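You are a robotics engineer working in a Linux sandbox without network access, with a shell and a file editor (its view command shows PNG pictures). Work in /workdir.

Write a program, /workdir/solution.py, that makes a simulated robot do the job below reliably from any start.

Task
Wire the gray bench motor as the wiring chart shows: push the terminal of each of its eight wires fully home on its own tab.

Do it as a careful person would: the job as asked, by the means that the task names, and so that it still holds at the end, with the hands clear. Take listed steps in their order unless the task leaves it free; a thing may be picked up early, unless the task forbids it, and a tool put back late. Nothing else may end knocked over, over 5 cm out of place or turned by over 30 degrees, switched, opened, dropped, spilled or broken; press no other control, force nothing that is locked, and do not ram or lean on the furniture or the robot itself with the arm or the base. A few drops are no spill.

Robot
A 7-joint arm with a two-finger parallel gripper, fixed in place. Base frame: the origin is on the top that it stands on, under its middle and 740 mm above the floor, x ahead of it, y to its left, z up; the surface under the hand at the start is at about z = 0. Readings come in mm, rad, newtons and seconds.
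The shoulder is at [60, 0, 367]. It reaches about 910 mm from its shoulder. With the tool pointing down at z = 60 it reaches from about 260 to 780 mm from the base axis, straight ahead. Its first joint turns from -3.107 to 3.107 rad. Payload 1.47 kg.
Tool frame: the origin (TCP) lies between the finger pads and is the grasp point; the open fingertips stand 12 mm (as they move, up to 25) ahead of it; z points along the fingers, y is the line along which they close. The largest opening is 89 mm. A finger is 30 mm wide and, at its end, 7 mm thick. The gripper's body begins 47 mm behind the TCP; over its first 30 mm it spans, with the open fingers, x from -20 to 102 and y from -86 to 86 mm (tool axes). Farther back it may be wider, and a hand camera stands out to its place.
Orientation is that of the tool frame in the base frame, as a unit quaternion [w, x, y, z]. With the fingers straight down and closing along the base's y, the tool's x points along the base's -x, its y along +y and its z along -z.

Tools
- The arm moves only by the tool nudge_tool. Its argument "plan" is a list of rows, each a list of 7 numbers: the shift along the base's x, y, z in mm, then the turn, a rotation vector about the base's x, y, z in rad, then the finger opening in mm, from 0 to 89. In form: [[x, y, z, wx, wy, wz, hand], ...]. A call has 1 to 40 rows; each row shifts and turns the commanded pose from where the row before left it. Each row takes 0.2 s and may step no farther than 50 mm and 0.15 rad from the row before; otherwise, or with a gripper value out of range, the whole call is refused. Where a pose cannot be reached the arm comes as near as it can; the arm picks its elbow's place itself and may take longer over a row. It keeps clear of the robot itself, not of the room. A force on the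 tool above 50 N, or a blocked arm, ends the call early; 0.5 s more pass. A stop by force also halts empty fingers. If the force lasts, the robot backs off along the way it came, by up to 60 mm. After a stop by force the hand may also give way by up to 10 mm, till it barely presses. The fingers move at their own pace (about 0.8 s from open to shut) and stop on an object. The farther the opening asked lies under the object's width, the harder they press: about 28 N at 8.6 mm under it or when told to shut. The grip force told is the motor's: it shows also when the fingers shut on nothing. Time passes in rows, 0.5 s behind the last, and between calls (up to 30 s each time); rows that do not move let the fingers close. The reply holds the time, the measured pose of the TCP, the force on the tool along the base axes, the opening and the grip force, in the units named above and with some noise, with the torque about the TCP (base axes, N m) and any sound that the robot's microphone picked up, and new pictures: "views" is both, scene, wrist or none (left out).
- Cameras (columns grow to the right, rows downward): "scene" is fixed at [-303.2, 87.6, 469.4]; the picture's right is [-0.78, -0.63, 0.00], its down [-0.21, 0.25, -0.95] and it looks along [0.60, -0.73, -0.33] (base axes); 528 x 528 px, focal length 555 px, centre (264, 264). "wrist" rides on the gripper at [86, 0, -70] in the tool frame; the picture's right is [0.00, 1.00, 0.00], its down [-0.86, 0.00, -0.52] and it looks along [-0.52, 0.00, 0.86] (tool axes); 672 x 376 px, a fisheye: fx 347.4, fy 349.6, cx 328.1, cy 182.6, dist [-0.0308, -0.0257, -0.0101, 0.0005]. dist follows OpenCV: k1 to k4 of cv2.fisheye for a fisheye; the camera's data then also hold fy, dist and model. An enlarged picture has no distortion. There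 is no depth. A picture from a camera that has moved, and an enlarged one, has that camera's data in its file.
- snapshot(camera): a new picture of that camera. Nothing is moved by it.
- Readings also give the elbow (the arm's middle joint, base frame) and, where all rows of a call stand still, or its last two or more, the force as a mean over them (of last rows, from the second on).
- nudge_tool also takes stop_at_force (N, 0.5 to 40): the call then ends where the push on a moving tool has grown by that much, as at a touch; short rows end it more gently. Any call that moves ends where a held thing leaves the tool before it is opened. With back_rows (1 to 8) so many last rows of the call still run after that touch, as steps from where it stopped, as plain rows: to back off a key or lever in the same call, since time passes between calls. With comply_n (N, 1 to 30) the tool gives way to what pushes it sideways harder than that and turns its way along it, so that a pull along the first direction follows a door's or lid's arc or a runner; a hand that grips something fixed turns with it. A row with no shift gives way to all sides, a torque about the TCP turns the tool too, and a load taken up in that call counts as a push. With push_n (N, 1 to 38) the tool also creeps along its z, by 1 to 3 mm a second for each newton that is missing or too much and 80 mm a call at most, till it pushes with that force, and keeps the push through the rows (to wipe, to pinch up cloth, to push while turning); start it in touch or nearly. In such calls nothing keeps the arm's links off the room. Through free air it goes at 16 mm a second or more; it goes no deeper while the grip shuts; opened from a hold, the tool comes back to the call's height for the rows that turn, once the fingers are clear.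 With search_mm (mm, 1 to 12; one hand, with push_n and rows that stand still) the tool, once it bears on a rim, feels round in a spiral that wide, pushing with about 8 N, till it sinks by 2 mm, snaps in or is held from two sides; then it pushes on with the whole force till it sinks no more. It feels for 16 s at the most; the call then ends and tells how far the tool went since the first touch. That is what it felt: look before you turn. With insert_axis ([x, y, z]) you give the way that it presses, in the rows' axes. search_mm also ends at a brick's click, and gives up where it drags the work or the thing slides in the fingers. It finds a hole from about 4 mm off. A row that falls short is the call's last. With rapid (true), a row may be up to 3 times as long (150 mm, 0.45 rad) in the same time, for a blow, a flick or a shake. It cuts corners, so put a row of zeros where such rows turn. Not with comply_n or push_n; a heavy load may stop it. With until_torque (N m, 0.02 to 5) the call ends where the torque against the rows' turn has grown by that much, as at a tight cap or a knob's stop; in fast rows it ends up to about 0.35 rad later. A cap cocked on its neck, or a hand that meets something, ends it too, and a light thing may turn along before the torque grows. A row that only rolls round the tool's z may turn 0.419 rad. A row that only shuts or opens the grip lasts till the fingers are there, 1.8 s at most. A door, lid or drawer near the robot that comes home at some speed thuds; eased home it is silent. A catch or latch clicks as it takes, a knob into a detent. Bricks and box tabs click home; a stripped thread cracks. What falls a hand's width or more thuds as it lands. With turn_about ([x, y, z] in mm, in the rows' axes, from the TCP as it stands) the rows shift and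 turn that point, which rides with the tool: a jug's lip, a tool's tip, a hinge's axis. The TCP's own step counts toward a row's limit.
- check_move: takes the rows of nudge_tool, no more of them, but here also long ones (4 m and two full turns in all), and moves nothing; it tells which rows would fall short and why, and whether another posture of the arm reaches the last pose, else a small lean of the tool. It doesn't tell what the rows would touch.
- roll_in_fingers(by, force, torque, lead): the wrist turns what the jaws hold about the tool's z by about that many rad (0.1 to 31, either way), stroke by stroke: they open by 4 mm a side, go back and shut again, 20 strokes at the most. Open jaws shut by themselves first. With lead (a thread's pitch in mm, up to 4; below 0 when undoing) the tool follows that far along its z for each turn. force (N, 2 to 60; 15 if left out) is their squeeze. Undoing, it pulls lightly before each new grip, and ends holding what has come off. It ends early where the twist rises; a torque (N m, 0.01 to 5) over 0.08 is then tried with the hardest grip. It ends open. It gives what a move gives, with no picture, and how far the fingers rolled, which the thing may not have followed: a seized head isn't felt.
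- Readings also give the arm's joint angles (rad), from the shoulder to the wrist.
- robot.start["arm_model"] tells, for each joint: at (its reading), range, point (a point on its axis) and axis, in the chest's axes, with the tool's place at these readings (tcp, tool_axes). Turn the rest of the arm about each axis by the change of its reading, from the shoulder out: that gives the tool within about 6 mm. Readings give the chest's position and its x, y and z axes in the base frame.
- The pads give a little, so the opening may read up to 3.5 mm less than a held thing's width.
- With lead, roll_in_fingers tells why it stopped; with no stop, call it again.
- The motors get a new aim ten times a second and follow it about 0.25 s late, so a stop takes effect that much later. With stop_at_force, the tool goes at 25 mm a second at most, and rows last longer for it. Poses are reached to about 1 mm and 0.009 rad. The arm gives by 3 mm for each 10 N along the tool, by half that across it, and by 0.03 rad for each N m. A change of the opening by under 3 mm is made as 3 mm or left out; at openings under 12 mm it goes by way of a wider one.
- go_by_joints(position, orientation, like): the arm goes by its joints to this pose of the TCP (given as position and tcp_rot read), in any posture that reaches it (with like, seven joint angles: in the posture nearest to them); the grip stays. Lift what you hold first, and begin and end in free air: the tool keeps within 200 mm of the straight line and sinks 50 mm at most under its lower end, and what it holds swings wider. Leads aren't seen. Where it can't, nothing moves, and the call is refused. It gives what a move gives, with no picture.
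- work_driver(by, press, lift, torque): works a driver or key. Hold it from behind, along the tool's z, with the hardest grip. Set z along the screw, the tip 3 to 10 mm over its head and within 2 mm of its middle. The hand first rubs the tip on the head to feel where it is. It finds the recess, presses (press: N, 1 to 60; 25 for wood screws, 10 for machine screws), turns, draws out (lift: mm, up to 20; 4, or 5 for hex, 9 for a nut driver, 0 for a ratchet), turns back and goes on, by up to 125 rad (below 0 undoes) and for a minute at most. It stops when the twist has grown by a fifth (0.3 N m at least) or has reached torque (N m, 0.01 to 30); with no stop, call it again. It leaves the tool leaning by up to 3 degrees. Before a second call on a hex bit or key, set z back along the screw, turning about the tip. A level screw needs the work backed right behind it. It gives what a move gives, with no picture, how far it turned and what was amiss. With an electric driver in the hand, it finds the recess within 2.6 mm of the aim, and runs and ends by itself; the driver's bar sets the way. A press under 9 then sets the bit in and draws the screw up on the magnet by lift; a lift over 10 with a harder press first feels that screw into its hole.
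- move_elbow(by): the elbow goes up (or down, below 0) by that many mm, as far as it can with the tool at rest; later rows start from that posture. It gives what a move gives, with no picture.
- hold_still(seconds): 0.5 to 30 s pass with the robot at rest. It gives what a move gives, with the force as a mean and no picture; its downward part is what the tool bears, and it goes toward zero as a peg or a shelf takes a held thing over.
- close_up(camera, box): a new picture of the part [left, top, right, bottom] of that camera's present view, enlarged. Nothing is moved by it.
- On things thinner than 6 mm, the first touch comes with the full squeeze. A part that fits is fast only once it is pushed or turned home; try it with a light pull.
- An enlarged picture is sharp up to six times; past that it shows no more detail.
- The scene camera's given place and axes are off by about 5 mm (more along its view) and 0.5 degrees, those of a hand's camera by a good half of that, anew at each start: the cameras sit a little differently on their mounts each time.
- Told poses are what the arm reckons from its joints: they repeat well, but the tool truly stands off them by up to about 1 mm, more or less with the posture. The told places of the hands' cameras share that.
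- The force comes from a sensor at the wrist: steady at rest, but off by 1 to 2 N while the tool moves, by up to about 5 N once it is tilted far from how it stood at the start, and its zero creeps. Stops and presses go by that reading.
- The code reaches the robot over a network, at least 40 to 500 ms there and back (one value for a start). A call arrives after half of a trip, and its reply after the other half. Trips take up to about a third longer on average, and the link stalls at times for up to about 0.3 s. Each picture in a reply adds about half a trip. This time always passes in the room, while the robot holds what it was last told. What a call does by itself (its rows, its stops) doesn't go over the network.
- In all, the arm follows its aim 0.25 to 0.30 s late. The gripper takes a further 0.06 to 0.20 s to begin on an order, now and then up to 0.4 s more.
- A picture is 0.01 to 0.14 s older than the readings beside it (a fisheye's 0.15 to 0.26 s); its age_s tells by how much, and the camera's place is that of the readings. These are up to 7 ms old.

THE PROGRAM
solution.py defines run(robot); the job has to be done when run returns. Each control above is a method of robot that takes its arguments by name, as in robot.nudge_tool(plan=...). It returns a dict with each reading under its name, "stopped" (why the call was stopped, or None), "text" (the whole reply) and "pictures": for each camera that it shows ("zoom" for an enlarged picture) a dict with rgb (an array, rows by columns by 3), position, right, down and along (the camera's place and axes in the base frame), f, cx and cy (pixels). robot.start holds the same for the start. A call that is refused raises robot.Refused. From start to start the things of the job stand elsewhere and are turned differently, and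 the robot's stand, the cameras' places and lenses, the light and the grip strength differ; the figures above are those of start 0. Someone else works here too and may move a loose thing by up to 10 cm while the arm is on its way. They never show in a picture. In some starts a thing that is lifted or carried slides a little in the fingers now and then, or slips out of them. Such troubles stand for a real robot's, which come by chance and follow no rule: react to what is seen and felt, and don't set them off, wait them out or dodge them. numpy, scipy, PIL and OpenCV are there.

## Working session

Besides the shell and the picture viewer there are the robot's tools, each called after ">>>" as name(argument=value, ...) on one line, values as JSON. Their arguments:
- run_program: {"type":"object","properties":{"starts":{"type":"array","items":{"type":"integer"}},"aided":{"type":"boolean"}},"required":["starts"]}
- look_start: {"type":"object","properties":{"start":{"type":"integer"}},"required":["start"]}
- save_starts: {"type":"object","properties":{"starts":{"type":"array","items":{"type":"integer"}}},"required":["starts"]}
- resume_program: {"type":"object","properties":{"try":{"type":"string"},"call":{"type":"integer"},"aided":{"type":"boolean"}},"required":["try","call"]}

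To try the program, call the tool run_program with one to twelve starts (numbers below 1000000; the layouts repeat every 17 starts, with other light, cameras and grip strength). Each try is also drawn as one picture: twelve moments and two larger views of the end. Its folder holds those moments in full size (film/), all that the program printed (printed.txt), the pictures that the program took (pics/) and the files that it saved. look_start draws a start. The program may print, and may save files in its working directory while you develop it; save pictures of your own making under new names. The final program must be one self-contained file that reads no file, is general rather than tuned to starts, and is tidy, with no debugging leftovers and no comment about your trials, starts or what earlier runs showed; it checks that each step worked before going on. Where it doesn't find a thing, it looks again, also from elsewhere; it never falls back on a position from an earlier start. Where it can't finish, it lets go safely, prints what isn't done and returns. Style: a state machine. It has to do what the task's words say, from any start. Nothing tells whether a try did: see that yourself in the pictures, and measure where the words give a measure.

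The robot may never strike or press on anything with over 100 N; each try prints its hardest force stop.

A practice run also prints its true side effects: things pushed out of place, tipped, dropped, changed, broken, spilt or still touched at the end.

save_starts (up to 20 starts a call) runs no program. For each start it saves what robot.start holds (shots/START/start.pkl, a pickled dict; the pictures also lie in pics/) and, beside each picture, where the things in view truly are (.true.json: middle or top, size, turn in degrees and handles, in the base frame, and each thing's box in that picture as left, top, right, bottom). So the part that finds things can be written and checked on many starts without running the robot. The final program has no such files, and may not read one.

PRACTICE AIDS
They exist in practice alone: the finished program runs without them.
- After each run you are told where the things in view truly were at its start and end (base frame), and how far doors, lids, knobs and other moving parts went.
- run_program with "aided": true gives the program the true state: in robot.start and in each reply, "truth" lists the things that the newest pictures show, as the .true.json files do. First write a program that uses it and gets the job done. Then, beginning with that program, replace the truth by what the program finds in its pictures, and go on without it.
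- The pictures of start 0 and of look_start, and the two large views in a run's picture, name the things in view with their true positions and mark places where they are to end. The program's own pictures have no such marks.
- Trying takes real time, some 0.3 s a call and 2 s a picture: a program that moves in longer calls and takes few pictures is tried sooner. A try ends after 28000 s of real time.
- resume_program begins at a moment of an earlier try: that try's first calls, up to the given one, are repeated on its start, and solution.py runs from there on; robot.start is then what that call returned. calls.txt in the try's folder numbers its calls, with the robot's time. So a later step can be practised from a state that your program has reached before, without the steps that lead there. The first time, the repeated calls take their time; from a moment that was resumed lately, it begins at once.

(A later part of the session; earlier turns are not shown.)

>>> run_program(starts=[575056,314673,843183,612798,665306,641119,591355,513985,523307,145831,625788,458734])

```text
start 575056: the program ran to its end; ended at 963 s after 589 calls; force stops 0; side effects: none; picture: runs/057_start575056/film.png
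truly, at the start (base frame, mm): white motor wire middle [331.0, -341.0, 12.0]; white spade terminal middle [325.0, -389.0, 3.0], turned -180.0 degrees; black motor wire middle [298.0, -331.0, 9.0]; black spade terminal middle [253.0, -400.0, 3.0], turned -175.0 degrees; green motor wire middle [277.0, -312.0, 8.0]; green spade terminal middle [212.0, -393.0, 3.0], turned -179.0 degrees; red motor wire middle [318.0, -538.0, 13.0]; red spade terminal middle [311.0, -493.0, 3.0], turned -8.0 degrees; orange motor wire middle [312.0, -564.0, 10.0]; orange spade terminal middle [281.0, -514.0, 3.0], turned -3.0 degrees; brown motor wire middle [295.0, -571.0, 8.0]; brown spade terminal middle [248.0, -499.0, 3.0], turned 5.0 degrees; blue motor wire middle [278.0, -598.0, 7.0]; blue spade terminal middle [217.0, -527.0, 3.0], turned -2.0 degrees; yellow motor wire middle [263.0, -622.0, 6.0]; yellow spade terminal middle [184.0, -547.0, 3.0], turned -5.0 degrees
truly, at the end (base frame, mm): white motor wire middle [311.0, -399.0, 61.0]; white spade terminal middle [346.0, -428.0, 98.0], turned -90.0 degrees; black motor wire middle [303.0, -369.0, 44.0]; black spade terminal middle [346.0, -398.0, 98.0], turned -90.0 degrees; green motor wire middle [293.0, -420.0, 37.0]; green spade terminal middle [346.0, -490.0, 98.0], turned -90.0 degrees; red motor wire middle [316.0, -499.0, 38.0]; red spade terminal middle [346.0, -471.0, 56.0], turned -90.0 degrees; orange motor wire middle [306.0, -525.0, 31.0]; orange spade terminal middle [346.0, -501.0, 56.0], turned -90.0 degrees; brown motor wire middle [297.0, -494.0, 23.0]; brown spade terminal middle [346.0, -441.0, 56.0], turned -90.0 degrees; blue motor wire middle [298.0, -524.0, 36.0]; blue spade terminal middle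 [346.0, -458.0, 98.0], turned -90.0 degrees; yellow motor wire middle [283.0, -500.0, 16.0]; yellow spade terminal middle [346.0, -411.0, 56.0], turned -90.0 degrees
All eight terminals are home.

start 314673: the program ran to its end; ended at 842 s after 516 calls; force stops 0; side effects: none; picture: runs/057_start314673/film.png
truly, at the start (base frame, mm): white motor wire middle [322.0, -443.0, 12.0]; white spade terminal middle [299.0, -493.0, 3.0], turned 179.0 degrees; black motor wire middle [298.0, -415.0, 9.0]; black spade terminal middle [243.0, -461.0, 3.0], turned -173.0 degrees; green motor wire middle [272.0, -396.0, 8.0]; green spade terminal middle [189.0, -453.0, 3.0], turned -173.0 degrees; red motor wire middle [329.0, -663.0, 16.0]; red spade terminal middle [302.0, -644.0, 3.0], turned 4.0 degrees; orange motor wire middle [312.0, -655.0, 10.0]; orange spade terminal middle [288.0, -595.0, 3.0], turned -8.0 degrees; brown motor wire middle [300.0, -694.0, 8.0]; brown spade terminal middle [247.0, -652.0, 3.0], turned 5.0 degrees; blue motor wire middle [279.0, -681.0, 8.0]; blue spade terminal middle [229.0, -589.0, 3.0], turned -3.0 degrees; yellow motor wire middle [255.0, -709.0, 6.0]; yellow spade terminal middle [152.0, -624.0, 3.0], turned 3.0 degrees
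truly, at the end (base frame, mm): white motor wire middle [310.0, -496.0, 61.0]; white spade terminal middle [346.0, -528.0, 98.0], turned -90.0 degrees; black motor wire middle [302.0, -464.0, 51.0]; black spade terminal middle [346.0, -498.0, 98.0], turned -90.0 degrees; green motor wire middle [293.0, -519.0, 39.0]; green spade terminal middle [346.0, -590.0, 98.0], turned -90.0 degrees; red motor wire middle [316.0, -600.0, 45.0]; red spade terminal middle [346.0, -571.0, 56.0], turned -90.0 degrees; orange motor wire middle [309.0, -625.0, 26.0]; orange spade terminal middle [346.0, -601.0, 56.0], turned -90.0 degrees; brown motor wire middle [295.0, -595.0, 31.0]; brown spade terminal middle [346.0, -541.0, 56.0], turned -90.0 degrees; blue motor wire middle [295.0, -621.0, 36.0]; blue spade terminal middle [346.0, -558.0, 98.0], turned -90.0 degrees; yellow motor wire middle [279.0, -598.0, 17.0]; yellow spade terminal middle [346.0, -511.0, 56.0], turned -90.0 degrees
All eight terminals are home.

start 843183: the program ran to its end; ended at 899 s after 471 calls; force stops 0; side effects: none; picture: runs/057_start843183/film.png
truly, at the start (base frame, mm): white motor wire middle [225.0, -399.0, 12.0]; white spade terminal middle [210.0, -454.0, 3.0], turned 175.0 degrees; black motor wire middle [198.0, -386.0, 9.0]; black spade terminal middle [158.0, -458.0, 3.0], turned -179.0 degrees; green motor wire middle [160.0, -368.0, 8.0]; green spade terminal middle [70.0, -444.0, 3.0], turned 180.0 degrees; red motor wire middle [234.0, -612.0, 17.0]; red spade terminal middle [210.0, -589.0, 3.0], turned 0.0 degrees; orange motor wire middle [209.0, -605.0, 10.0]; orange spade terminal middle [176.0, -545.0, 3.0], turned -1.0 degrees; brown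 motor wire middle [192.0, -615.0, 8.0]; brown spade terminal middle [145.0, -538.0, 3.0], turned 6.0 degrees; blue motor wire middle [184.0, -657.0, 7.0]; blue spade terminal middle [123.0, -596.0, 3.0], turned 8.0 degrees; yellow motor wire middle [161.0, -667.0, 6.0]; yellow spade terminal middle [72.0, -587.0, 3.0], turned 7.0 degrees
truly, at the end (base frame, mm): white motor wire middle [211.0, -450.0, 64.0]; white spade terminal middle [246.0, -478.0, 98.0], turned -90.0 degrees; black motor wire middle [203.0, -422.0, 44.0]; black spade terminal middle [246.0, -448.0, 98.0], turned -90.0 degrees; green motor wire middle [193.0, -466.0, 39.0]; green spade terminal middle [246.0, -540.0, 98.0], turned -90.0 degrees; red motor wire middle [219.0, -549.0, 42.0]; red spade terminal middle [246.0, -521.0, 56.0], turned -90.0 degrees; orange motor wire middle [208.0, -575.0, 28.0]; orange spade terminal middle [246.0, -551.0, 56.0], turned -90.0 degrees; brown motor wire middle [200.0, -552.0, 23.0]; brown spade terminal middle [246.0, -491.0, 56.0], turned -90.0 degrees; blue motor wire middle [193.0, -563.0, 36.0]; blue spade terminal middle [246.0, -508.0, 98.0], turned -90.0 degrees; yellow motor wire middle [177.0, -541.0, 16.0]; yellow spade terminal middle [246.0, -461.0, 56.0], turned -90.0 degrees
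All eight terminals are home.

start 612798: the program ran to its end; ended at 964 s after 586 calls; force stops 0; side effects: none; picture: runs/057_start612798/film.png
truly, at the start (base frame, mm): white motor wire middle [282.0, -393.0, 12.0]; white spade terminal middle [272.0, -442.0, 3.0], turned 176.0 degrees; black motor wire middle [250.0, -372.0, 9.0]; black spade terminal middle [199.0, -431.0, 3.0], turned 177.0 degrees; green motor wire middle [224.0, -368.0, 8.0]; green spade terminal middle [152.0, -454.0, 3.0], turned -179.0 degrees; red motor wire middle [272.0, -578.0, 12.0]; red spade terminal middle [276.0, -530.0, 3.0], turned 4.0 degrees; orange motor wire middle [259.0, -607.0, 10.0]; orange spade terminal middle [233.0, -550.0, 3.0], turned -6.0 degrees; brown motor wire middle [248.0, -635.0, 8.0]; brown spade terminal middle [203.0, -579.0, 3.0], turned -4.0 degrees; blue motor wire middle [231.0, -634.0, 7.0]; blue spade terminal middle [174.0, -546.0, 3.0], turned 4.0 degrees; yellow motor wire middle [210.0, -657.0, 6.0]; yellow spade terminal middle [128.0, -567.0, 3.0], turned -8.0 degrees
truly, at the end (base frame, mm): white motor wire middle [261.0, -448.0, 61.0]; white spade terminal middle [296.0, -478.0, 98.0], turned -90.0 degrees; black motor wire middle [252.0, -420.0, 47.0]; black spade terminal middle [296.0, -448.0, 98.0], turned -90.0 degrees; green motor wire middle [243.0, -468.0, 38.0]; green spade terminal middle [296.0, -540.0, 98.0], turned -90.0 degrees; red motor wire middle [268.0, -553.0, 41.0]; red spade terminal middle [296.0, -521.0, 56.0], turned -90.0 degrees; orange motor wire middle [257.0, -576.0, 30.0]; orange spade terminal middle [296.0, -551.0, 56.0], turned -90.0 degrees; brown motor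 wire middle [247.0, -542.0, 24.0]; brown spade terminal middle [296.0, -491.0, 56.0], turned -90.0 degrees; blue motor wire middle [244.0, -570.0, 35.0]; blue spade terminal middle [296.0, -508.0, 98.0], turned -90.0 degrees; yellow motor wire middle [228.0, -546.0, 17.0]; yellow spade terminal middle [296.0, -461.0, 56.0], turned -90.0 degrees
All eight terminals are home.

start 665306: the program ran to its end; ended at 922 s after 560 calls; force stops 0; side effects: none; picture: runs/057_start665306/film.png
truly, at the start (base frame, mm): white motor wire middle [405.0, 221.0, 12.0]; white spade terminal middle [462.0, 218.0, 3.0], turned -83.0 degrees; black motor wire middle [365.0, 204.0, 9.0]; black spade terminal middle [415.0, 166.0, 3.0], turned -91.0 degrees; green motor wire middle [364.0, 176.0, 8.0]; green spade terminal middle [449.0, 102.0, 3.0], turned -93.0 degrees; red motor wire middle [613.0, 236.0, 18.0]; red spade terminal middle [590.0, 218.0, 3.0], turned 83.0 degrees; orange motor wire middle [616.0, 215.0, 10.0]; orange spade terminal middle [567.0, 186.0, 3.0], turned 89.0 degrees; brown motor wire middle [640.0, 197.0, 8.0]; brown spade terminal middle [594.0, 150.0, 3.0], turned 85.0 degrees; blue motor wire middle [636.0, 181.0, 7.0]; blue spade terminal middle [548.0, 116.0, 3.0], turned 96.0 degrees; yellow motor wire middle [642.0, 154.0, 6.0]; yellow spade terminal middle [539.0, 59.0, 3.0], turned 82.0 degrees
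truly, at the end (base frame, mm): white motor wire middle [449.0, 212.0, 58.0]; white spade terminal middle [478.0, 245.0, 98.0], turned 0.0 degrees; black motor wire middle [425.0, 199.0, 50.0]; black spade terminal middle [448.0, 245.0, 98.0], turned 0.0 degrees; green motor wire middle [469.0, 192.0, 36.0]; green spade terminal middle [540.0, 245.0, 98.0], turned 0.0 degrees; red motor wire middle [550.0, 214.0, 43.0]; red spade terminal middle [521.0, 245.0, 56.0], turned 0.0 degrees; orange motor wire middle [574.0, 206.0, 31.0]; orange spade terminal middle [551.0, 245.0, 56.0], turned 0.0 degrees; brown motor wire middle [540.0, 197.0, 25.0]; brown spade terminal middle [491.0, 245.0, 56.0], turned 0.0 degrees; blue motor wire middle [574.0, 195.0, 36.0]; blue spade terminal middle [508.0, 245.0, 98.0], turned 0.0 degrees; yellow motor wire middle [553.0, 179.0, 17.0]; yellow spade terminal middle [461.0, 245.0, 56.0], turned 0.0 degrees
All eight terminals are home.

start 641119: the program ran to its end; ended at 1028 s after 531 calls; force stops 0; side effects: none; picture: runs/057_start641119/film.png
truly, at the start (base frame, mm): white motor wire middle [319.0, -406.0, 12.0]; white spade terminal middle [313.0, -465.0, 3.0], turned -174.0 degrees; black motor wire middle [292.0, -382.0, 9.0]; black spade terminal middle [239.0, -449.0, 3.0], turned -178.0 degrees; green motor wire middle [266.0, -374.0, 7.0]; green spade terminal middle [191.0, -461.0, 3.0], turned -175.0 degrees; red motor wire middle [341.0, -612.0, 21.0]; red spade terminal middle [335.0, -584.0, 3.0], turned 0.0 degrees; orange motor wire middle [314.0, -611.0, 10.0]; orange spade terminal middle [280.0, -557.0, 3.0], turned 5.0 degrees; brown motor wire middle [294.0,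 -618.0, 8.0]; brown spade terminal middle [249.0, -544.0, 3.0], turned 0.0 degrees; blue motor wire middle [281.0, -655.0, 7.0]; blue spade terminal middle [222.0, -593.0, 3.0], turned 3.0 degrees; yellow motor wire middle [253.0, -637.0, 7.0]; yellow spade terminal middle [183.0, -527.0, 3.0], turned 2.0 degrees
truly, at the end (base frame, mm): white motor wire middle [312.0, -448.0, 57.0]; white spade terminal middle [346.0, -478.0, 98.0], turned -90.0 degrees; black motor wire middle [303.0, -419.0, 46.0]; black spade terminal middle [346.0, -448.0, 98.0], turned -90.0 degrees; green motor wire middle [293.0, -467.0, 38.0]; green spade terminal middle [346.0, -540.0, 98.0], turned -90.0 degrees; red motor wire middle [322.0, -548.0, 42.0]; red spade terminal middle [346.0, -521.0, 56.0], turned -90.0 degrees; orange motor wire middle [309.0, -572.0, 25.0]; orange spade terminal middle [346.0, -551.0, 56.0], turned -90.0 degrees; brown motor wire middle [301.0, -551.0, 22.0]; brown spade terminal middle [346.0, -491.0, 56.0], turned -90.0 degrees; blue motor wire middle [294.0, -564.0, 37.0]; blue spade terminal middle [346.0, -508.0, 98.0], turned -90.0 degrees; yellow motor wire middle [277.0, -543.0, 16.0]; yellow spade terminal middle [346.0, -461.0, 56.0], turned -90.0 degrees
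All eight terminals are home.

start 591355: the program ran to its end; ended at 918 s after 492 calls; force stops 0; side effects: none; picture: runs/057_start591355/film.png
truly, at the start (base frame, mm): white motor wire middle [313.0, 222.0, 12.0]; white spade terminal middle [374.0, 225.0, 3.0], turned -88.0 degrees; black motor wire middle [294.0, 192.0, 9.0]; black spade terminal middle [373.0, 151.0, 3.0], turned -86.0 degrees; green motor wire middle [272.0, 158.0, 8.0]; green spade terminal middle [351.0, 71.0, 3.0], turned -86.0 degrees; red motor wire middle [487.0, 217.0, 13.0]; red spade terminal middle [440.0, 204.0, 3.0], turned 94.0 degrees; orange motor wire middle [504.0, 204.0, 10.0]; orange spade terminal middle [446.0, 171.0, 3.0], turned 85.0 degrees; brown motor wire middle [522.0, 192.0, 8.0]; brown spade terminal middle [453.0, 143.0, 3.0], turned 87.0 degrees; blue motor wire middle [554.0, 179.0, 7.0]; blue spade terminal middle [491.0, 115.0, 3.0], turned 94.0 degrees; yellow motor wire middle [541.0, 150.0, 7.0]; yellow spade terminal middle [436.0, 71.0, 3.0], turned 88.0 degrees
truly, at the end (base frame, mm): white motor wire middle [351.0, 214.0, 54.0]; white spade terminal middle [378.0, 245.0, 98.0], turned 0.0 degrees; black motor wire middle [322.0, 204.0, 42.0]; black spade terminal middle [348.0, 245.0, 98.0], turned -1.0 degrees; green motor wire middle [358.0, 196.0, 39.0]; green spade terminal middle [440.0, 245.0, 98.0], turned 0.0 degrees; red motor wire middle [449.0, 215.0, 41.0]; red spade terminal middle [421.0, 245.0, 56.0], turned 0.0 degrees; orange motor wire middle [476.0, 207.0, 30.0]; orange spade terminal middle [451.0, 245.0, 56.0], turned 0.0 degrees; brown motor wire middle [447.0, 197.0, 23.0]; brown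 spade terminal middle [391.0, 245.0, 56.0], turned 0.0 degrees; blue motor wire middle [464.0, 193.0, 36.0]; blue spade terminal middle [408.0, 245.0, 98.0], turned -1.0 degrees; yellow motor wire middle [442.0, 176.0, 16.0]; yellow spade terminal middle [361.0, 245.0, 56.0], turned 0.0 degrees
All eight terminals are home.

start 513985: the program ran to its end; ended at 772 s after 441 calls; force stops 0; side effects: none; picture: runs/057_start513985/film.png
truly, at the start (base frame, mm): white motor wire middle [321.0, -382.0, 13.0]; white spade terminal middle [286.0, -415.0, 3.0], turned -177.0 degrees; black motor wire middle [302.0, -360.0, 9.0]; black spade terminal middle [249.0, -403.0, 3.0], turned 180.0 degrees; green motor wire middle [257.0, -383.0, 9.0]; green spade terminal middle [173.0, -475.0, 3.0], turned -179.0 degrees; red motor wire middle [328.0, -606.0, 15.0]; red spade terminal middle [306.0, -574.0, 3.0], turned -1.0 degrees; orange motor wire middle [309.0, -607.0, 10.0]; orange spade terminal middle [276.0, -550.0, 3.0], turned -4.0 degrees; brown motor wire middle [294.0, -626.0, 8.0]; brown spade terminal middle [246.0, -560.0, 3.0], turned 1.0 degrees; blue motor wire middle [278.0, -644.0, 7.0]; blue spade terminal middle [216.0, -567.0, 3.0], turned 3.0 degrees; yellow motor wire middle [256.0, -654.0, 6.0]; yellow spade terminal middle [168.0, -563.0, 3.0], turned -7.0 degrees
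truly, at the end (base frame, mm): white motor wire middle [309.0, -444.0, 66.0]; white spade terminal middle [346.0, -478.0, 98.0], turned -89.0 degrees; black motor wire middle [301.0, -420.0, 49.0]; black spade terminal middle [346.0, -448.0, 98.0], turned -90.0 degrees; green motor wire middle [293.0, -466.0, 38.0]; green spade terminal middle [346.0, -540.0, 98.0], turned -90.0 degrees; red motor wire middle [315.0, -550.0, 42.0]; red spade terminal middle [346.0, -521.0, 56.0], turned -90.0 degrees; orange motor wire middle [307.0, -573.0, 28.0]; orange spade terminal middle [346.0, -551.0, 56.0], turned -90.0 degrees; brown motor wire middle [299.0, -550.0, 23.0]; brown spade terminal middle [346.0, -491.0, 56.0], turned -91.0 degrees; blue motor wire middle [294.0, -569.0, 37.0]; blue spade terminal middle [346.0, -508.0, 98.0], turned -90.0 degrees; yellow motor wire middle [278.0, -547.0, 17.0]; yellow spade terminal middle [346.0, -461.0, 56.0], turned -90.0 degrees
All eight terminals are home.

start 523307: the program ran to its end; ended at 953 s after 501 calls; force stops 0; side effects: none; picture: runs/057_start523307/film.png
truly, at the start (base frame, mm): white motor wire middle [275.0, -340.0, 12.0]; white spade terminal middle [255.0, -385.0, 3.0], turned -180.0 degrees; black motor wire middle [246.0, -323.0, 9.0]; black spade terminal middle [186.0, -380.0, 3.0], turned 175.0 degrees; green motor wire middle [213.0, -314.0, 8.0]; green spade terminal middle [120.0, -386.0, 3.0], turned -172.0 degrees; red motor wire middle [278.0, -553.0, 14.0]; red spade terminal middle [257.0, -519.0, 3.0], turned 4.0 degrees; orange motor wire middle [265.0, -574.0, 10.0]; orange spade terminal middle [226.0, -538.0, 3.0], turned -3.0 degrees; brown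 motor wire middle [248.0, -588.0, 8.0]; brown spade terminal middle [194.0, -537.0, 3.0], turned 1.0 degrees; blue motor wire middle [232.0, -584.0, 7.0]; blue spade terminal middle [174.0, -494.0, 3.0], turned -1.0 degrees; yellow motor wire middle [208.0, -607.0, 6.0]; yellow spade terminal middle [115.0, -517.0, 3.0], turned -1.0 degrees
truly, at the end (base frame, mm): white motor wire middle [260.0, -398.0, 66.0]; white spade terminal middle [296.0, -428.0, 98.0], turned -90.0 degrees; black motor wire middle [253.0, -369.0, 46.0]; black spade terminal middle [296.0, -398.0, 98.0], turned -90.0 degrees; green motor wire middle [244.0, -413.0, 38.0]; green spade terminal middle [296.0, -490.0, 98.0], turned -90.0 degrees; red motor wire middle [265.0, -499.0, 41.0]; red spade terminal middle [296.0, -471.0, 56.0], turned -90.0 degrees; orange motor wire middle [256.0, -527.0, 35.0]; orange spade terminal middle [296.0, -501.0, 56.0], turned -90.0 degrees; brown motor wire middle [247.0, -491.0, 24.0]; brown spade terminal middle [296.0, -441.0, 56.0], turned -90.0 degrees; blue motor wire middle [244.0, -522.0, 35.0]; blue spade terminal middle [296.0, -458.0, 98.0], turned -90.0 degrees; yellow motor wire middle [228.0, -497.0, 17.0]; yellow spade terminal middle [296.0, -411.0, 56.0], turned -89.0 degrees
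All eight terminals are home.

start 145831: the program ran to its end; ended at 779 s after 437 calls; force stops 0; side effects: none; picture: runs/057_start145831/film.png
truly, at the start (base frame, mm): white motor wire middle [320.0, -346.0, 12.0]; white spade terminal middle [301.0, -397.0, 3.0], turned -174.0 degrees; black motor wire middle [296.0, -340.0, 9.0]; black spade terminal middle [258.0, -416.0, 3.0], turned -178.0 degrees; green motor wire middle [276.0, -297.0, 8.0]; green spade terminal middle [196.0, -358.0, 3.0], turned 173.0 degrees; red motor wire middle [324.0, -562.0, 16.0]; red spade terminal middle [300.0, -552.0, 3.0], turned -6.0 degrees; orange motor wire middle [317.0, -559.0, 10.0]; orange spade terminal middle [278.0, -502.0, 3.0], turned 5.0 degrees; brown motor wire middle [298.0, -587.0, 9.0]; brown spade terminal middle [246.0, -533.0, 3.0], turned -2.0 degrees; blue motor wire middle [278.0, -596.0, 7.0]; blue spade terminal middle [217.0, -522.0, 3.0], turned 2.0 degrees; yellow motor wire middle [260.0, -597.0, 6.0]; yellow spade terminal middle [179.0, -495.0, 3.0], turned -7.0 degrees
truly, at the end (base frame, mm): white motor wire middle [310.0, -397.0, 60.0]; white spade terminal middle [346.0, -428.0, 98.0], turned -90.0 degrees; black motor wire middle [304.0, -374.0, 42.0]; black spade terminal middle [346.0, -398.0, 98.0], turned -90.0 degrees; green motor wire middle [296.0, -411.0, 38.0]; green spade terminal middle [346.0, -490.0, 98.0], turned -90.0 degrees; red motor wire middle [315.0, -496.0, 47.0]; red spade terminal middle [346.0, -471.0, 56.0], turned -90.0 degrees; orange motor wire middle [311.0, -529.0, 25.0]; orange spade terminal middle [346.0, -501.0, 56.0], turned -90.0 degrees; brown motor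 wire middle [296.0, -501.0, 29.0]; brown spade terminal middle [346.0, -441.0, 56.0], turned -90.0 degrees; blue motor wire middle [294.0, -518.0, 36.0]; blue spade terminal middle [346.0, -458.0, 98.0], turned -90.0 degrees; yellow motor wire middle [278.0, -498.0, 17.0]; yellow spade terminal middle [346.0, -411.0, 56.0], turned -90.0 degrees
All eight terminals are home.

start 625788: the program ran to its end; ended at 903 s after 470 calls; force stops 0; side effects: none; picture: runs/057_start625788/film.png
truly, at the start (base frame, mm): white motor wire middle [323.0, -389.0, 12.0]; white spade terminal middle [294.0, -432.0, 3.0], turned 176.0 degrees; black motor wire middle [305.0, -372.0, 9.0]; black spade terminal middle [262.0, -431.0, 3.0], turned 178.0 degrees; green motor wire middle [266.0, -381.0, 8.0]; green spade terminal middle [190.0, -475.0, 3.0], turned 176.0 degrees; red motor wire middle [339.0, -614.0, 19.0]; red spade terminal middle [314.0, -597.0, 3.0], turned 7.0 degrees; orange motor wire middle [317.0, -619.0, 10.0]; orange spade terminal middle [285.0, -575.0, 3.0], turned 0.0 degrees; brown motor wire middle [297.0, -629.0, 8.0]; brown spade terminal middle [248.0, -565.0, 3.0], turned 2.0 degrees; blue motor wire middle [279.0, -653.0, 7.0]; blue spade terminal middle [218.0, -589.0, 3.0], turned -5.0 degrees; yellow motor wire middle [262.0, -652.0, 6.0]; yellow spade terminal middle [175.0, -553.0, 3.0], turned 2.0 degrees
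truly, at the end (base frame, mm): white motor wire middle [310.0, -446.0, 63.0]; white spade terminal middle [346.0, -478.0, 98.0], turned -90.0 degrees; black motor wire middle [301.0, -422.0, 47.0]; black spade terminal middle [346.0, -448.0, 98.0], turned -90.0 degrees; green motor wire middle [293.0, -468.0, 38.0]; green spade terminal middle [346.0, -540.0, 98.0], turned -90.0 degrees; red motor wire middle [315.0, -548.0, 45.0]; red spade terminal middle [346.0, -521.0, 56.0], turned -90.0 degrees; orange motor wire middle [305.0, -575.0, 33.0]; orange spade terminal middle [346.0, -551.0, 56.0], turned -90.0 degrees; brown motor wire middle [297.0, -543.0, 24.0]; brown spade terminal middle [346.0, -491.0, 56.0], turned -90.0 degrees; blue motor wire middle [294.0, -567.0, 36.0]; blue spade terminal middle [346.0, -508.0, 98.0], turned -90.0 degrees; yellow motor wire middle [277.0, -548.0, 17.0]; yellow spade terminal middle [346.0, -461.0, 56.0], turned -90.0 degrees
All eight terminals are home.

start 458734: the program ran to its end; ended at 1184 s after 671 calls; force stops 0; side effects: none; picture: runs/057_start458734/film.png
truly, at the start (base frame, mm): white motor wire middle [325.0, -380.0, 12.0]; white spade terminal middle [305.0, -408.0, 3.0], turned -175.0 degrees; black motor wire middle [312.0, -386.0, 10.0]; black spade terminal middle [279.0, -466.0, 3.0], turned 174.0 degrees; green motor wire middle [269.0, -366.0, 8.0]; green spade terminal middle [175.0, -440.0, 3.0], turned -174.0 degrees; red motor wire middle [327.0, -598.0, 14.0]; red spade terminal middle [312.0, -559.0, 3.0], turned 6.0 degrees; orange motor wire middle [317.0, -627.0, 10.0]; orange spade terminal middle [282.0, -598.0, 3.0], turned -2.0 degrees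; brown motor wire middle [307.0, -624.0, 8.0]; brown spade terminal middle [280.0, -552.0, 3.0], turned -5.0 degrees; blue motor wire middle [284.0, -630.0, 7.0]; blue spade terminal middle [232.0, -538.0, 3.0], turned 2.0 degrees; yellow motor wire middle [254.0, -642.0, 6.0]; yellow spade terminal middle [163.0, -539.0, 3.0], turned -3.0 degrees
truly, at the end (base frame, mm): white motor wire middle [311.0, -451.0, 65.0]; white spade terminal middle [346.0, -478.0, 98.0], turned -90.0 degrees; black motor wire middle [306.0, -424.0, 38.0]; black spade terminal middle [346.0, -448.0, 98.0], turned -90.0 degrees; green motor wire middle [297.0, -454.0, 40.0]; green spade terminal middle [346.0, -540.0, 98.0], turned -90.0 degrees; red motor wire middle [316.0, -551.0, 40.0]; red spade terminal middle [346.0, -521.0, 56.0], turned -90.0 degrees; orange motor wire middle [311.0, -572.0, 32.0]; orange spade terminal middle [346.0, -551.0, 56.0], turned -90.0 degrees; brown motor wire middle [300.0, -542.0, 24.0]; brown spade terminal middle [346.0, -491.0, 56.0], turned -90.0 degrees; blue motor wire middle [298.0, -570.0, 34.0]; blue spade terminal middle [346.0, -508.0, 98.0], turned -90.0 degrees; yellow motor wire middle [287.0, -568.0, 16.0]; yellow spade terminal middle [346.0, -461.0, 56.0], turned -90.0 degrees
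The step lift did not work: stopped in row 15: the force on the tool changed by as much as was asked; the commanded pose now lies on the row's line, as far along as the tool got
All eight terminals are home.
```

```bash
cd /workdir && cmp solution.py dev/final_054.py && echo same && ls runs/057_start458734 && sed -n 1,6p runs/057_start458734/calls.txt | cut -c1-400 && echo ... && sed -n 60,100p runs/057_start458734/calls.txt | cut -c1-330; ls dev
```

```text
same
calls.txt
film
film.png
pics
printed.txt
solution.py
1 0.1 s snapshot
2 0.3 s snapshot
3 0.6 s snapshot
4 2.7 s nudge_tool
5 6.4 s nudge_tool
6 7.5 s hold_still
...
60 67.0 s nudge_tool
61 71.7 s nudge_tool
62 72.8 s hold_still
63 73.0 s close_up
64 74.6 s check_move
65 77.7 s nudge_tool
66 78.8 s hold_still
67 80.3 s nudge_tool
68 82.2 s nudge_tool
69 83.0 s nudge_tool
70 84.1 s nudge_tool
71 85.4 s check_move
72 87.7 s nudge_tool
73 88.9 s nudge_tool
74 90.0 s nudge_tool
75 90.2 s check_move
76 93.5 s nudge_tool
77 95.0 s nudge_tool
78 95.1 s check_move
79 98.8 s nudge_tool
80 100.0 s hold_still
81 100.2 s close_up
82 100.5 s check_move
83 102.5 s nudge_tool
84 103.7 s hold_still
85 103.8 s close_up
86 104.1 s check_move
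87 106.0 s nudge_tool
88 107.1 s hold_still
89 107.3 s close_up
90 116.3 s check_move
91 119.8 s nudge_tool
92 124.6 s nudge_tool
93 125.8 s hold_still
94 125.9 s close_up
95 127.4 s check_move
96 130.5 s nudge_tool
97 131.7 s hold_still
98 133.2 s nudge_tool
99 135.2 s nudge_tool
100 136.1 s nudge_tool
70_job_v2.txt
base.py
build.sh
cal0.npy
cal0.py
cal1.py
cal2.py
cal3.py
col.py
colstat.py
cov.py
crop.py
cs.py
cu.py
dbg.py
devtail.py
e1.py
e_common.py
ed.py
ends_exp.py
es.py
exp.py
eye.py
fin.py
final_037.py
final_043.py
final_054.py
fish.pkl
fish.py
fish2.py
fit0.py
geo.py
hd.py
hd2.py
hd3.py
hd4.py
hf.py
hold_cache.pkl
hs.py
inject.py
kn.py
last.py
lb.py
len.py
lg.sh
lib.py
mkpush.py
mont.py
pl.py
pp.py
ps.py
rb.py
ro.py
rs.py
se.py
se2.py
seq.py
sh.py
show.py
sm.py
src_024
src_026
src_036
src_043
src_054
stop2.py
sv.py
sv2.py
t1.py
tr.py
twist_exp.py
vw.py
wr.py
```

View /workdir/runs/057_start458734/film.png

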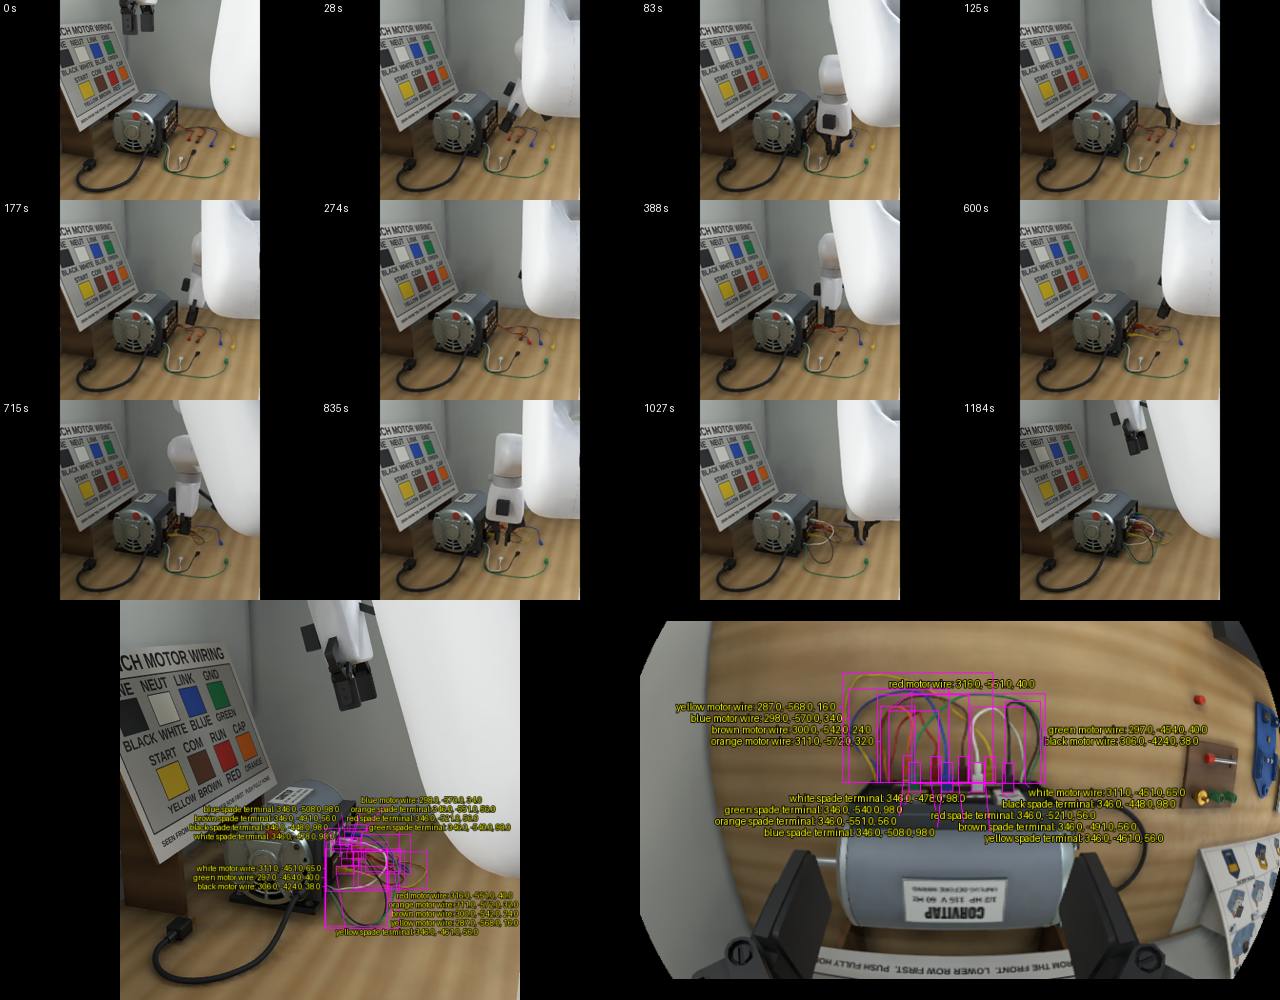

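```bash
cd /workdir && for d in runs/054_* runs/055_* runs/057_*; do cmp -s $d/solution.py solution.py || echo "DIFFERENT $d"; grep -H "did not work\|Not done\|Not sure" $d/printed.txt | cut -c1-260; done; echo; grep -l "All eight" runs/05[457]_*/printed.txt | wc -l; echo; cat dev/cs.py; echo ----; cat dev/fin.py; ls runs/057_start458734/pics | head -6; cat "runs/057_start458734/pics/$(ls runs/057_start458734/pics | grep json | tail -1)"
```

```text
runs/054_start294794/printed.txt:The step set_down did not work: stopped in row 13: the held thing left the tool; the commanded pose is now the measured one
runs/055_start325086/printed.txt:The step carry did not work: stopped in row 10: the held thing left the tool; the commanded pose is now the measured one
runs/055_start590086/printed.txt:The step set_down did not work: stopped in row 15: the held thing left the tool; the commanded pose is now the measured one
runs/055_start734040/printed.txt:The step carry did not work: stopped in row 14: the held thing left the tool; the commanded pose is now the measured one
runs/057_start458734/printed.txt:The step lift did not work: stopped in row 15: the force on the tool changed by as much as was asked; the commanded pose now lies on the row's line, as far along as the tool got

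36

import sys,glob,json,cv2,numpy as np
ims=[]
for p in sorted(glob.glob(f'/workdir/runs/{sys.argv[1]}/pics/*_zoom.json'))[13:]:
    j=json.load(open(p))
    if j['position'][2]<205:
        im=cv2.imread(p[:-4]+'png'); s=220/max(im.shape[:2]); im=cv2.resize(im,None,fx=s,fy=s,interpolation=cv2.INTER_AREA)
        c=np.zeros((220,220,3),np.uint8); c[:im.shape[0],:im.shape[1]]=im[:220,:220]
        cv2.putText(c,f"{p.split('/')[-1][:3]} z{j['position'][2]:.0f}",(2,14),0,0.5,(255,0,255),1); ims.append(c)
n=8
while len(ims)%n: ims.append(np.zeros_like(ims[0]))
cv2.imwrite('/workdir/v/'+sys.argv[2],np.vstack([np.hstack(ims[i:i+n]) for i in range(0,len(ims),n)]))
----
import sys,glob,pickle,numpy as np
N='yellow brown red orange black white blue green'.split()
for d in sorted(glob.glob('/workdir/runs/'+sys.argv[1])):
    vs=sorted(glob.glob(d+'/v*.pkl'))[-3:]
    T={}
    for v in vs:
        for t in pickle.load(open(v,'rb'))['truth'] or []:
            if t['name'].endswith('spade terminal'): T[t['name'].split()[0]]=t
    if len(T)<8: print(d[-12:], 'only',list(T)); continue
    c=np.array([T[n]['centre'] for n in N]); ax=int(np.argmin(np.ptp(c[:,:2],axis=0)))
    print(d[-12:], c[:,ax].round(2).tolist(), c[:,2].round(1).tolist(), [T[n]['tilt'] for n in N])
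000_scene.json
000_scene.png
000_wrist.json
000_wrist.png
001_wrist.json
001_wrist.png
{"position": [275.7, -505.5, 280.7], "right": [0.0007, 1.0, 0.002], "down": [0.9617, -0.0012, 0.2742], "along": [0.2742, 0.0018, -0.9617], "f": 831.5, "cx": 331.6, "cy": 283.3, "age_s": 0.21}
```

```bash
cd /workdir && python - <<'E'
import glob,cv2,numpy as np
ims=[]
for d in sorted(glob.glob('runs/057_*')):
    p=sorted(glob.glob(d+'/pics/*_zoom.png'))[-1]
    im=cv2.imread(p); h,w=im.shape[:2]
    im=im[int(h*0.25):int(h*0.75)]
    im=cv2.resize(im,(600,256),interpolation=cv2.INTER_AREA)
    cv2.putText(im,d.split('start')[1],(4,18),0,0.6,(255,0,255),2); ims.append(im)
cv2.imwrite('v/end057.png',np.vstack([np.hstack(ims[i:i+3]) for i in range(0,12,3)]))
E
```

```text
(no output)
```

View /workdir/v/end057.png

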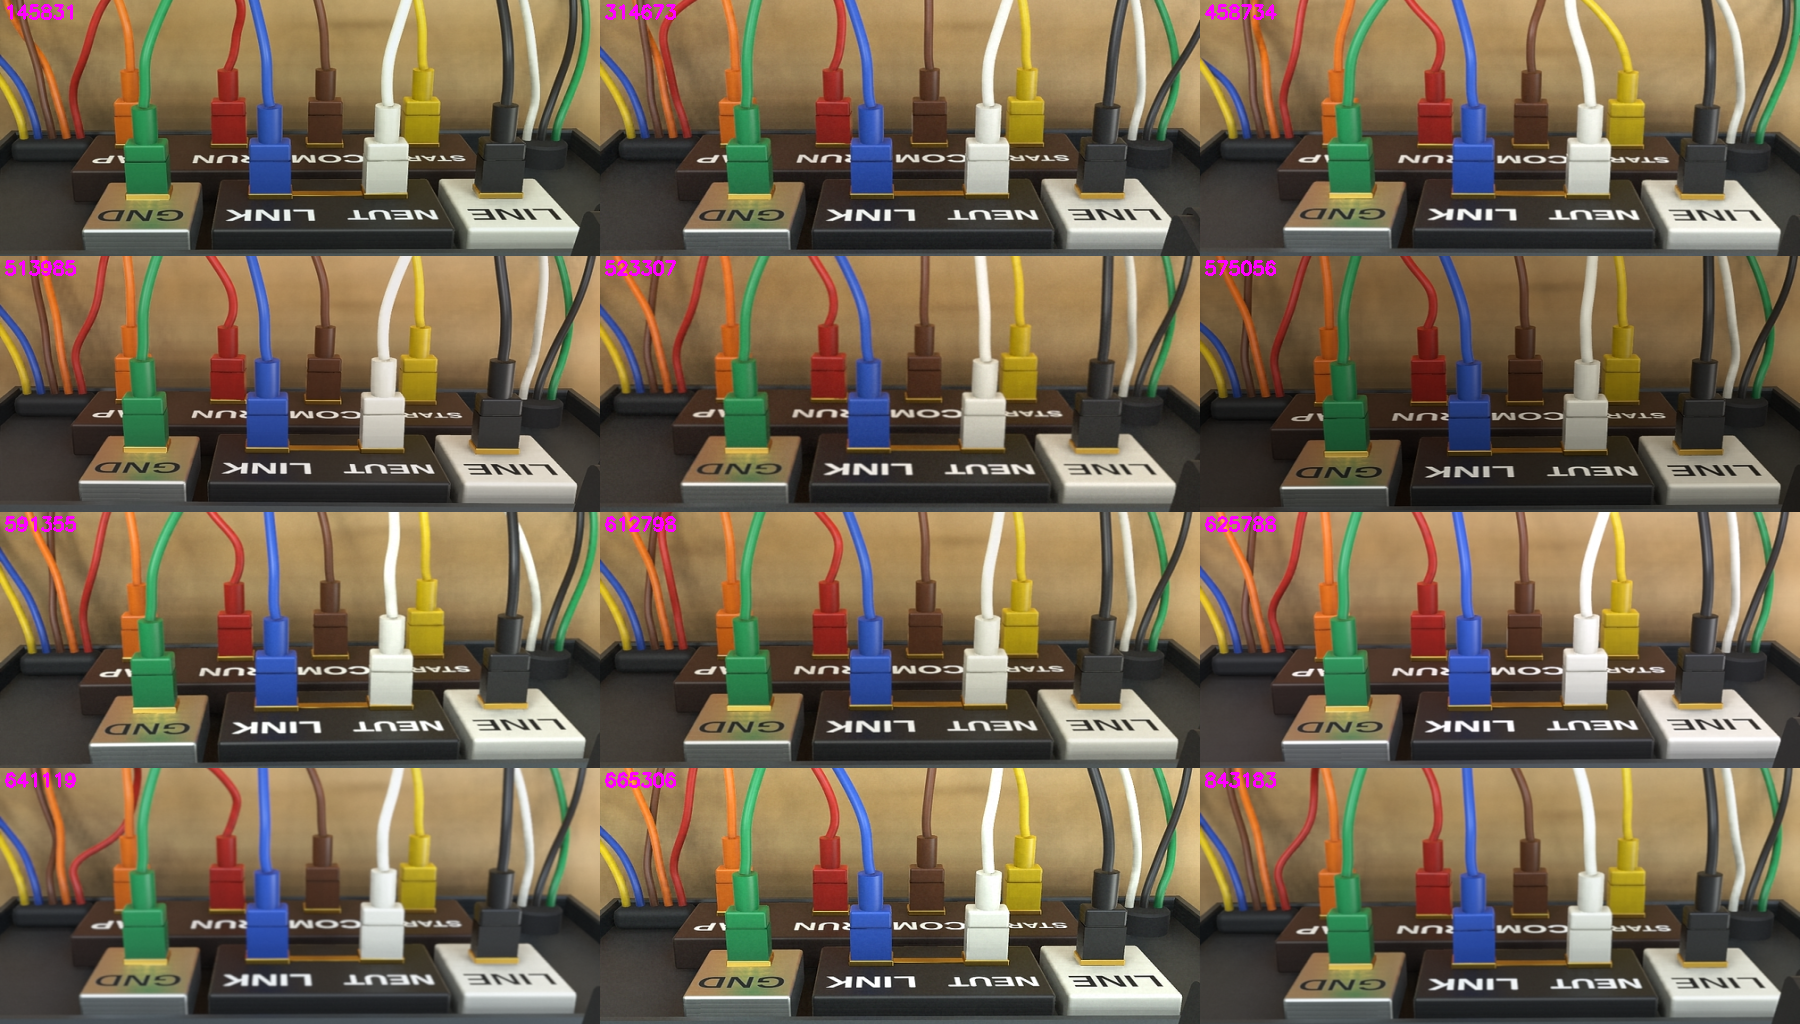

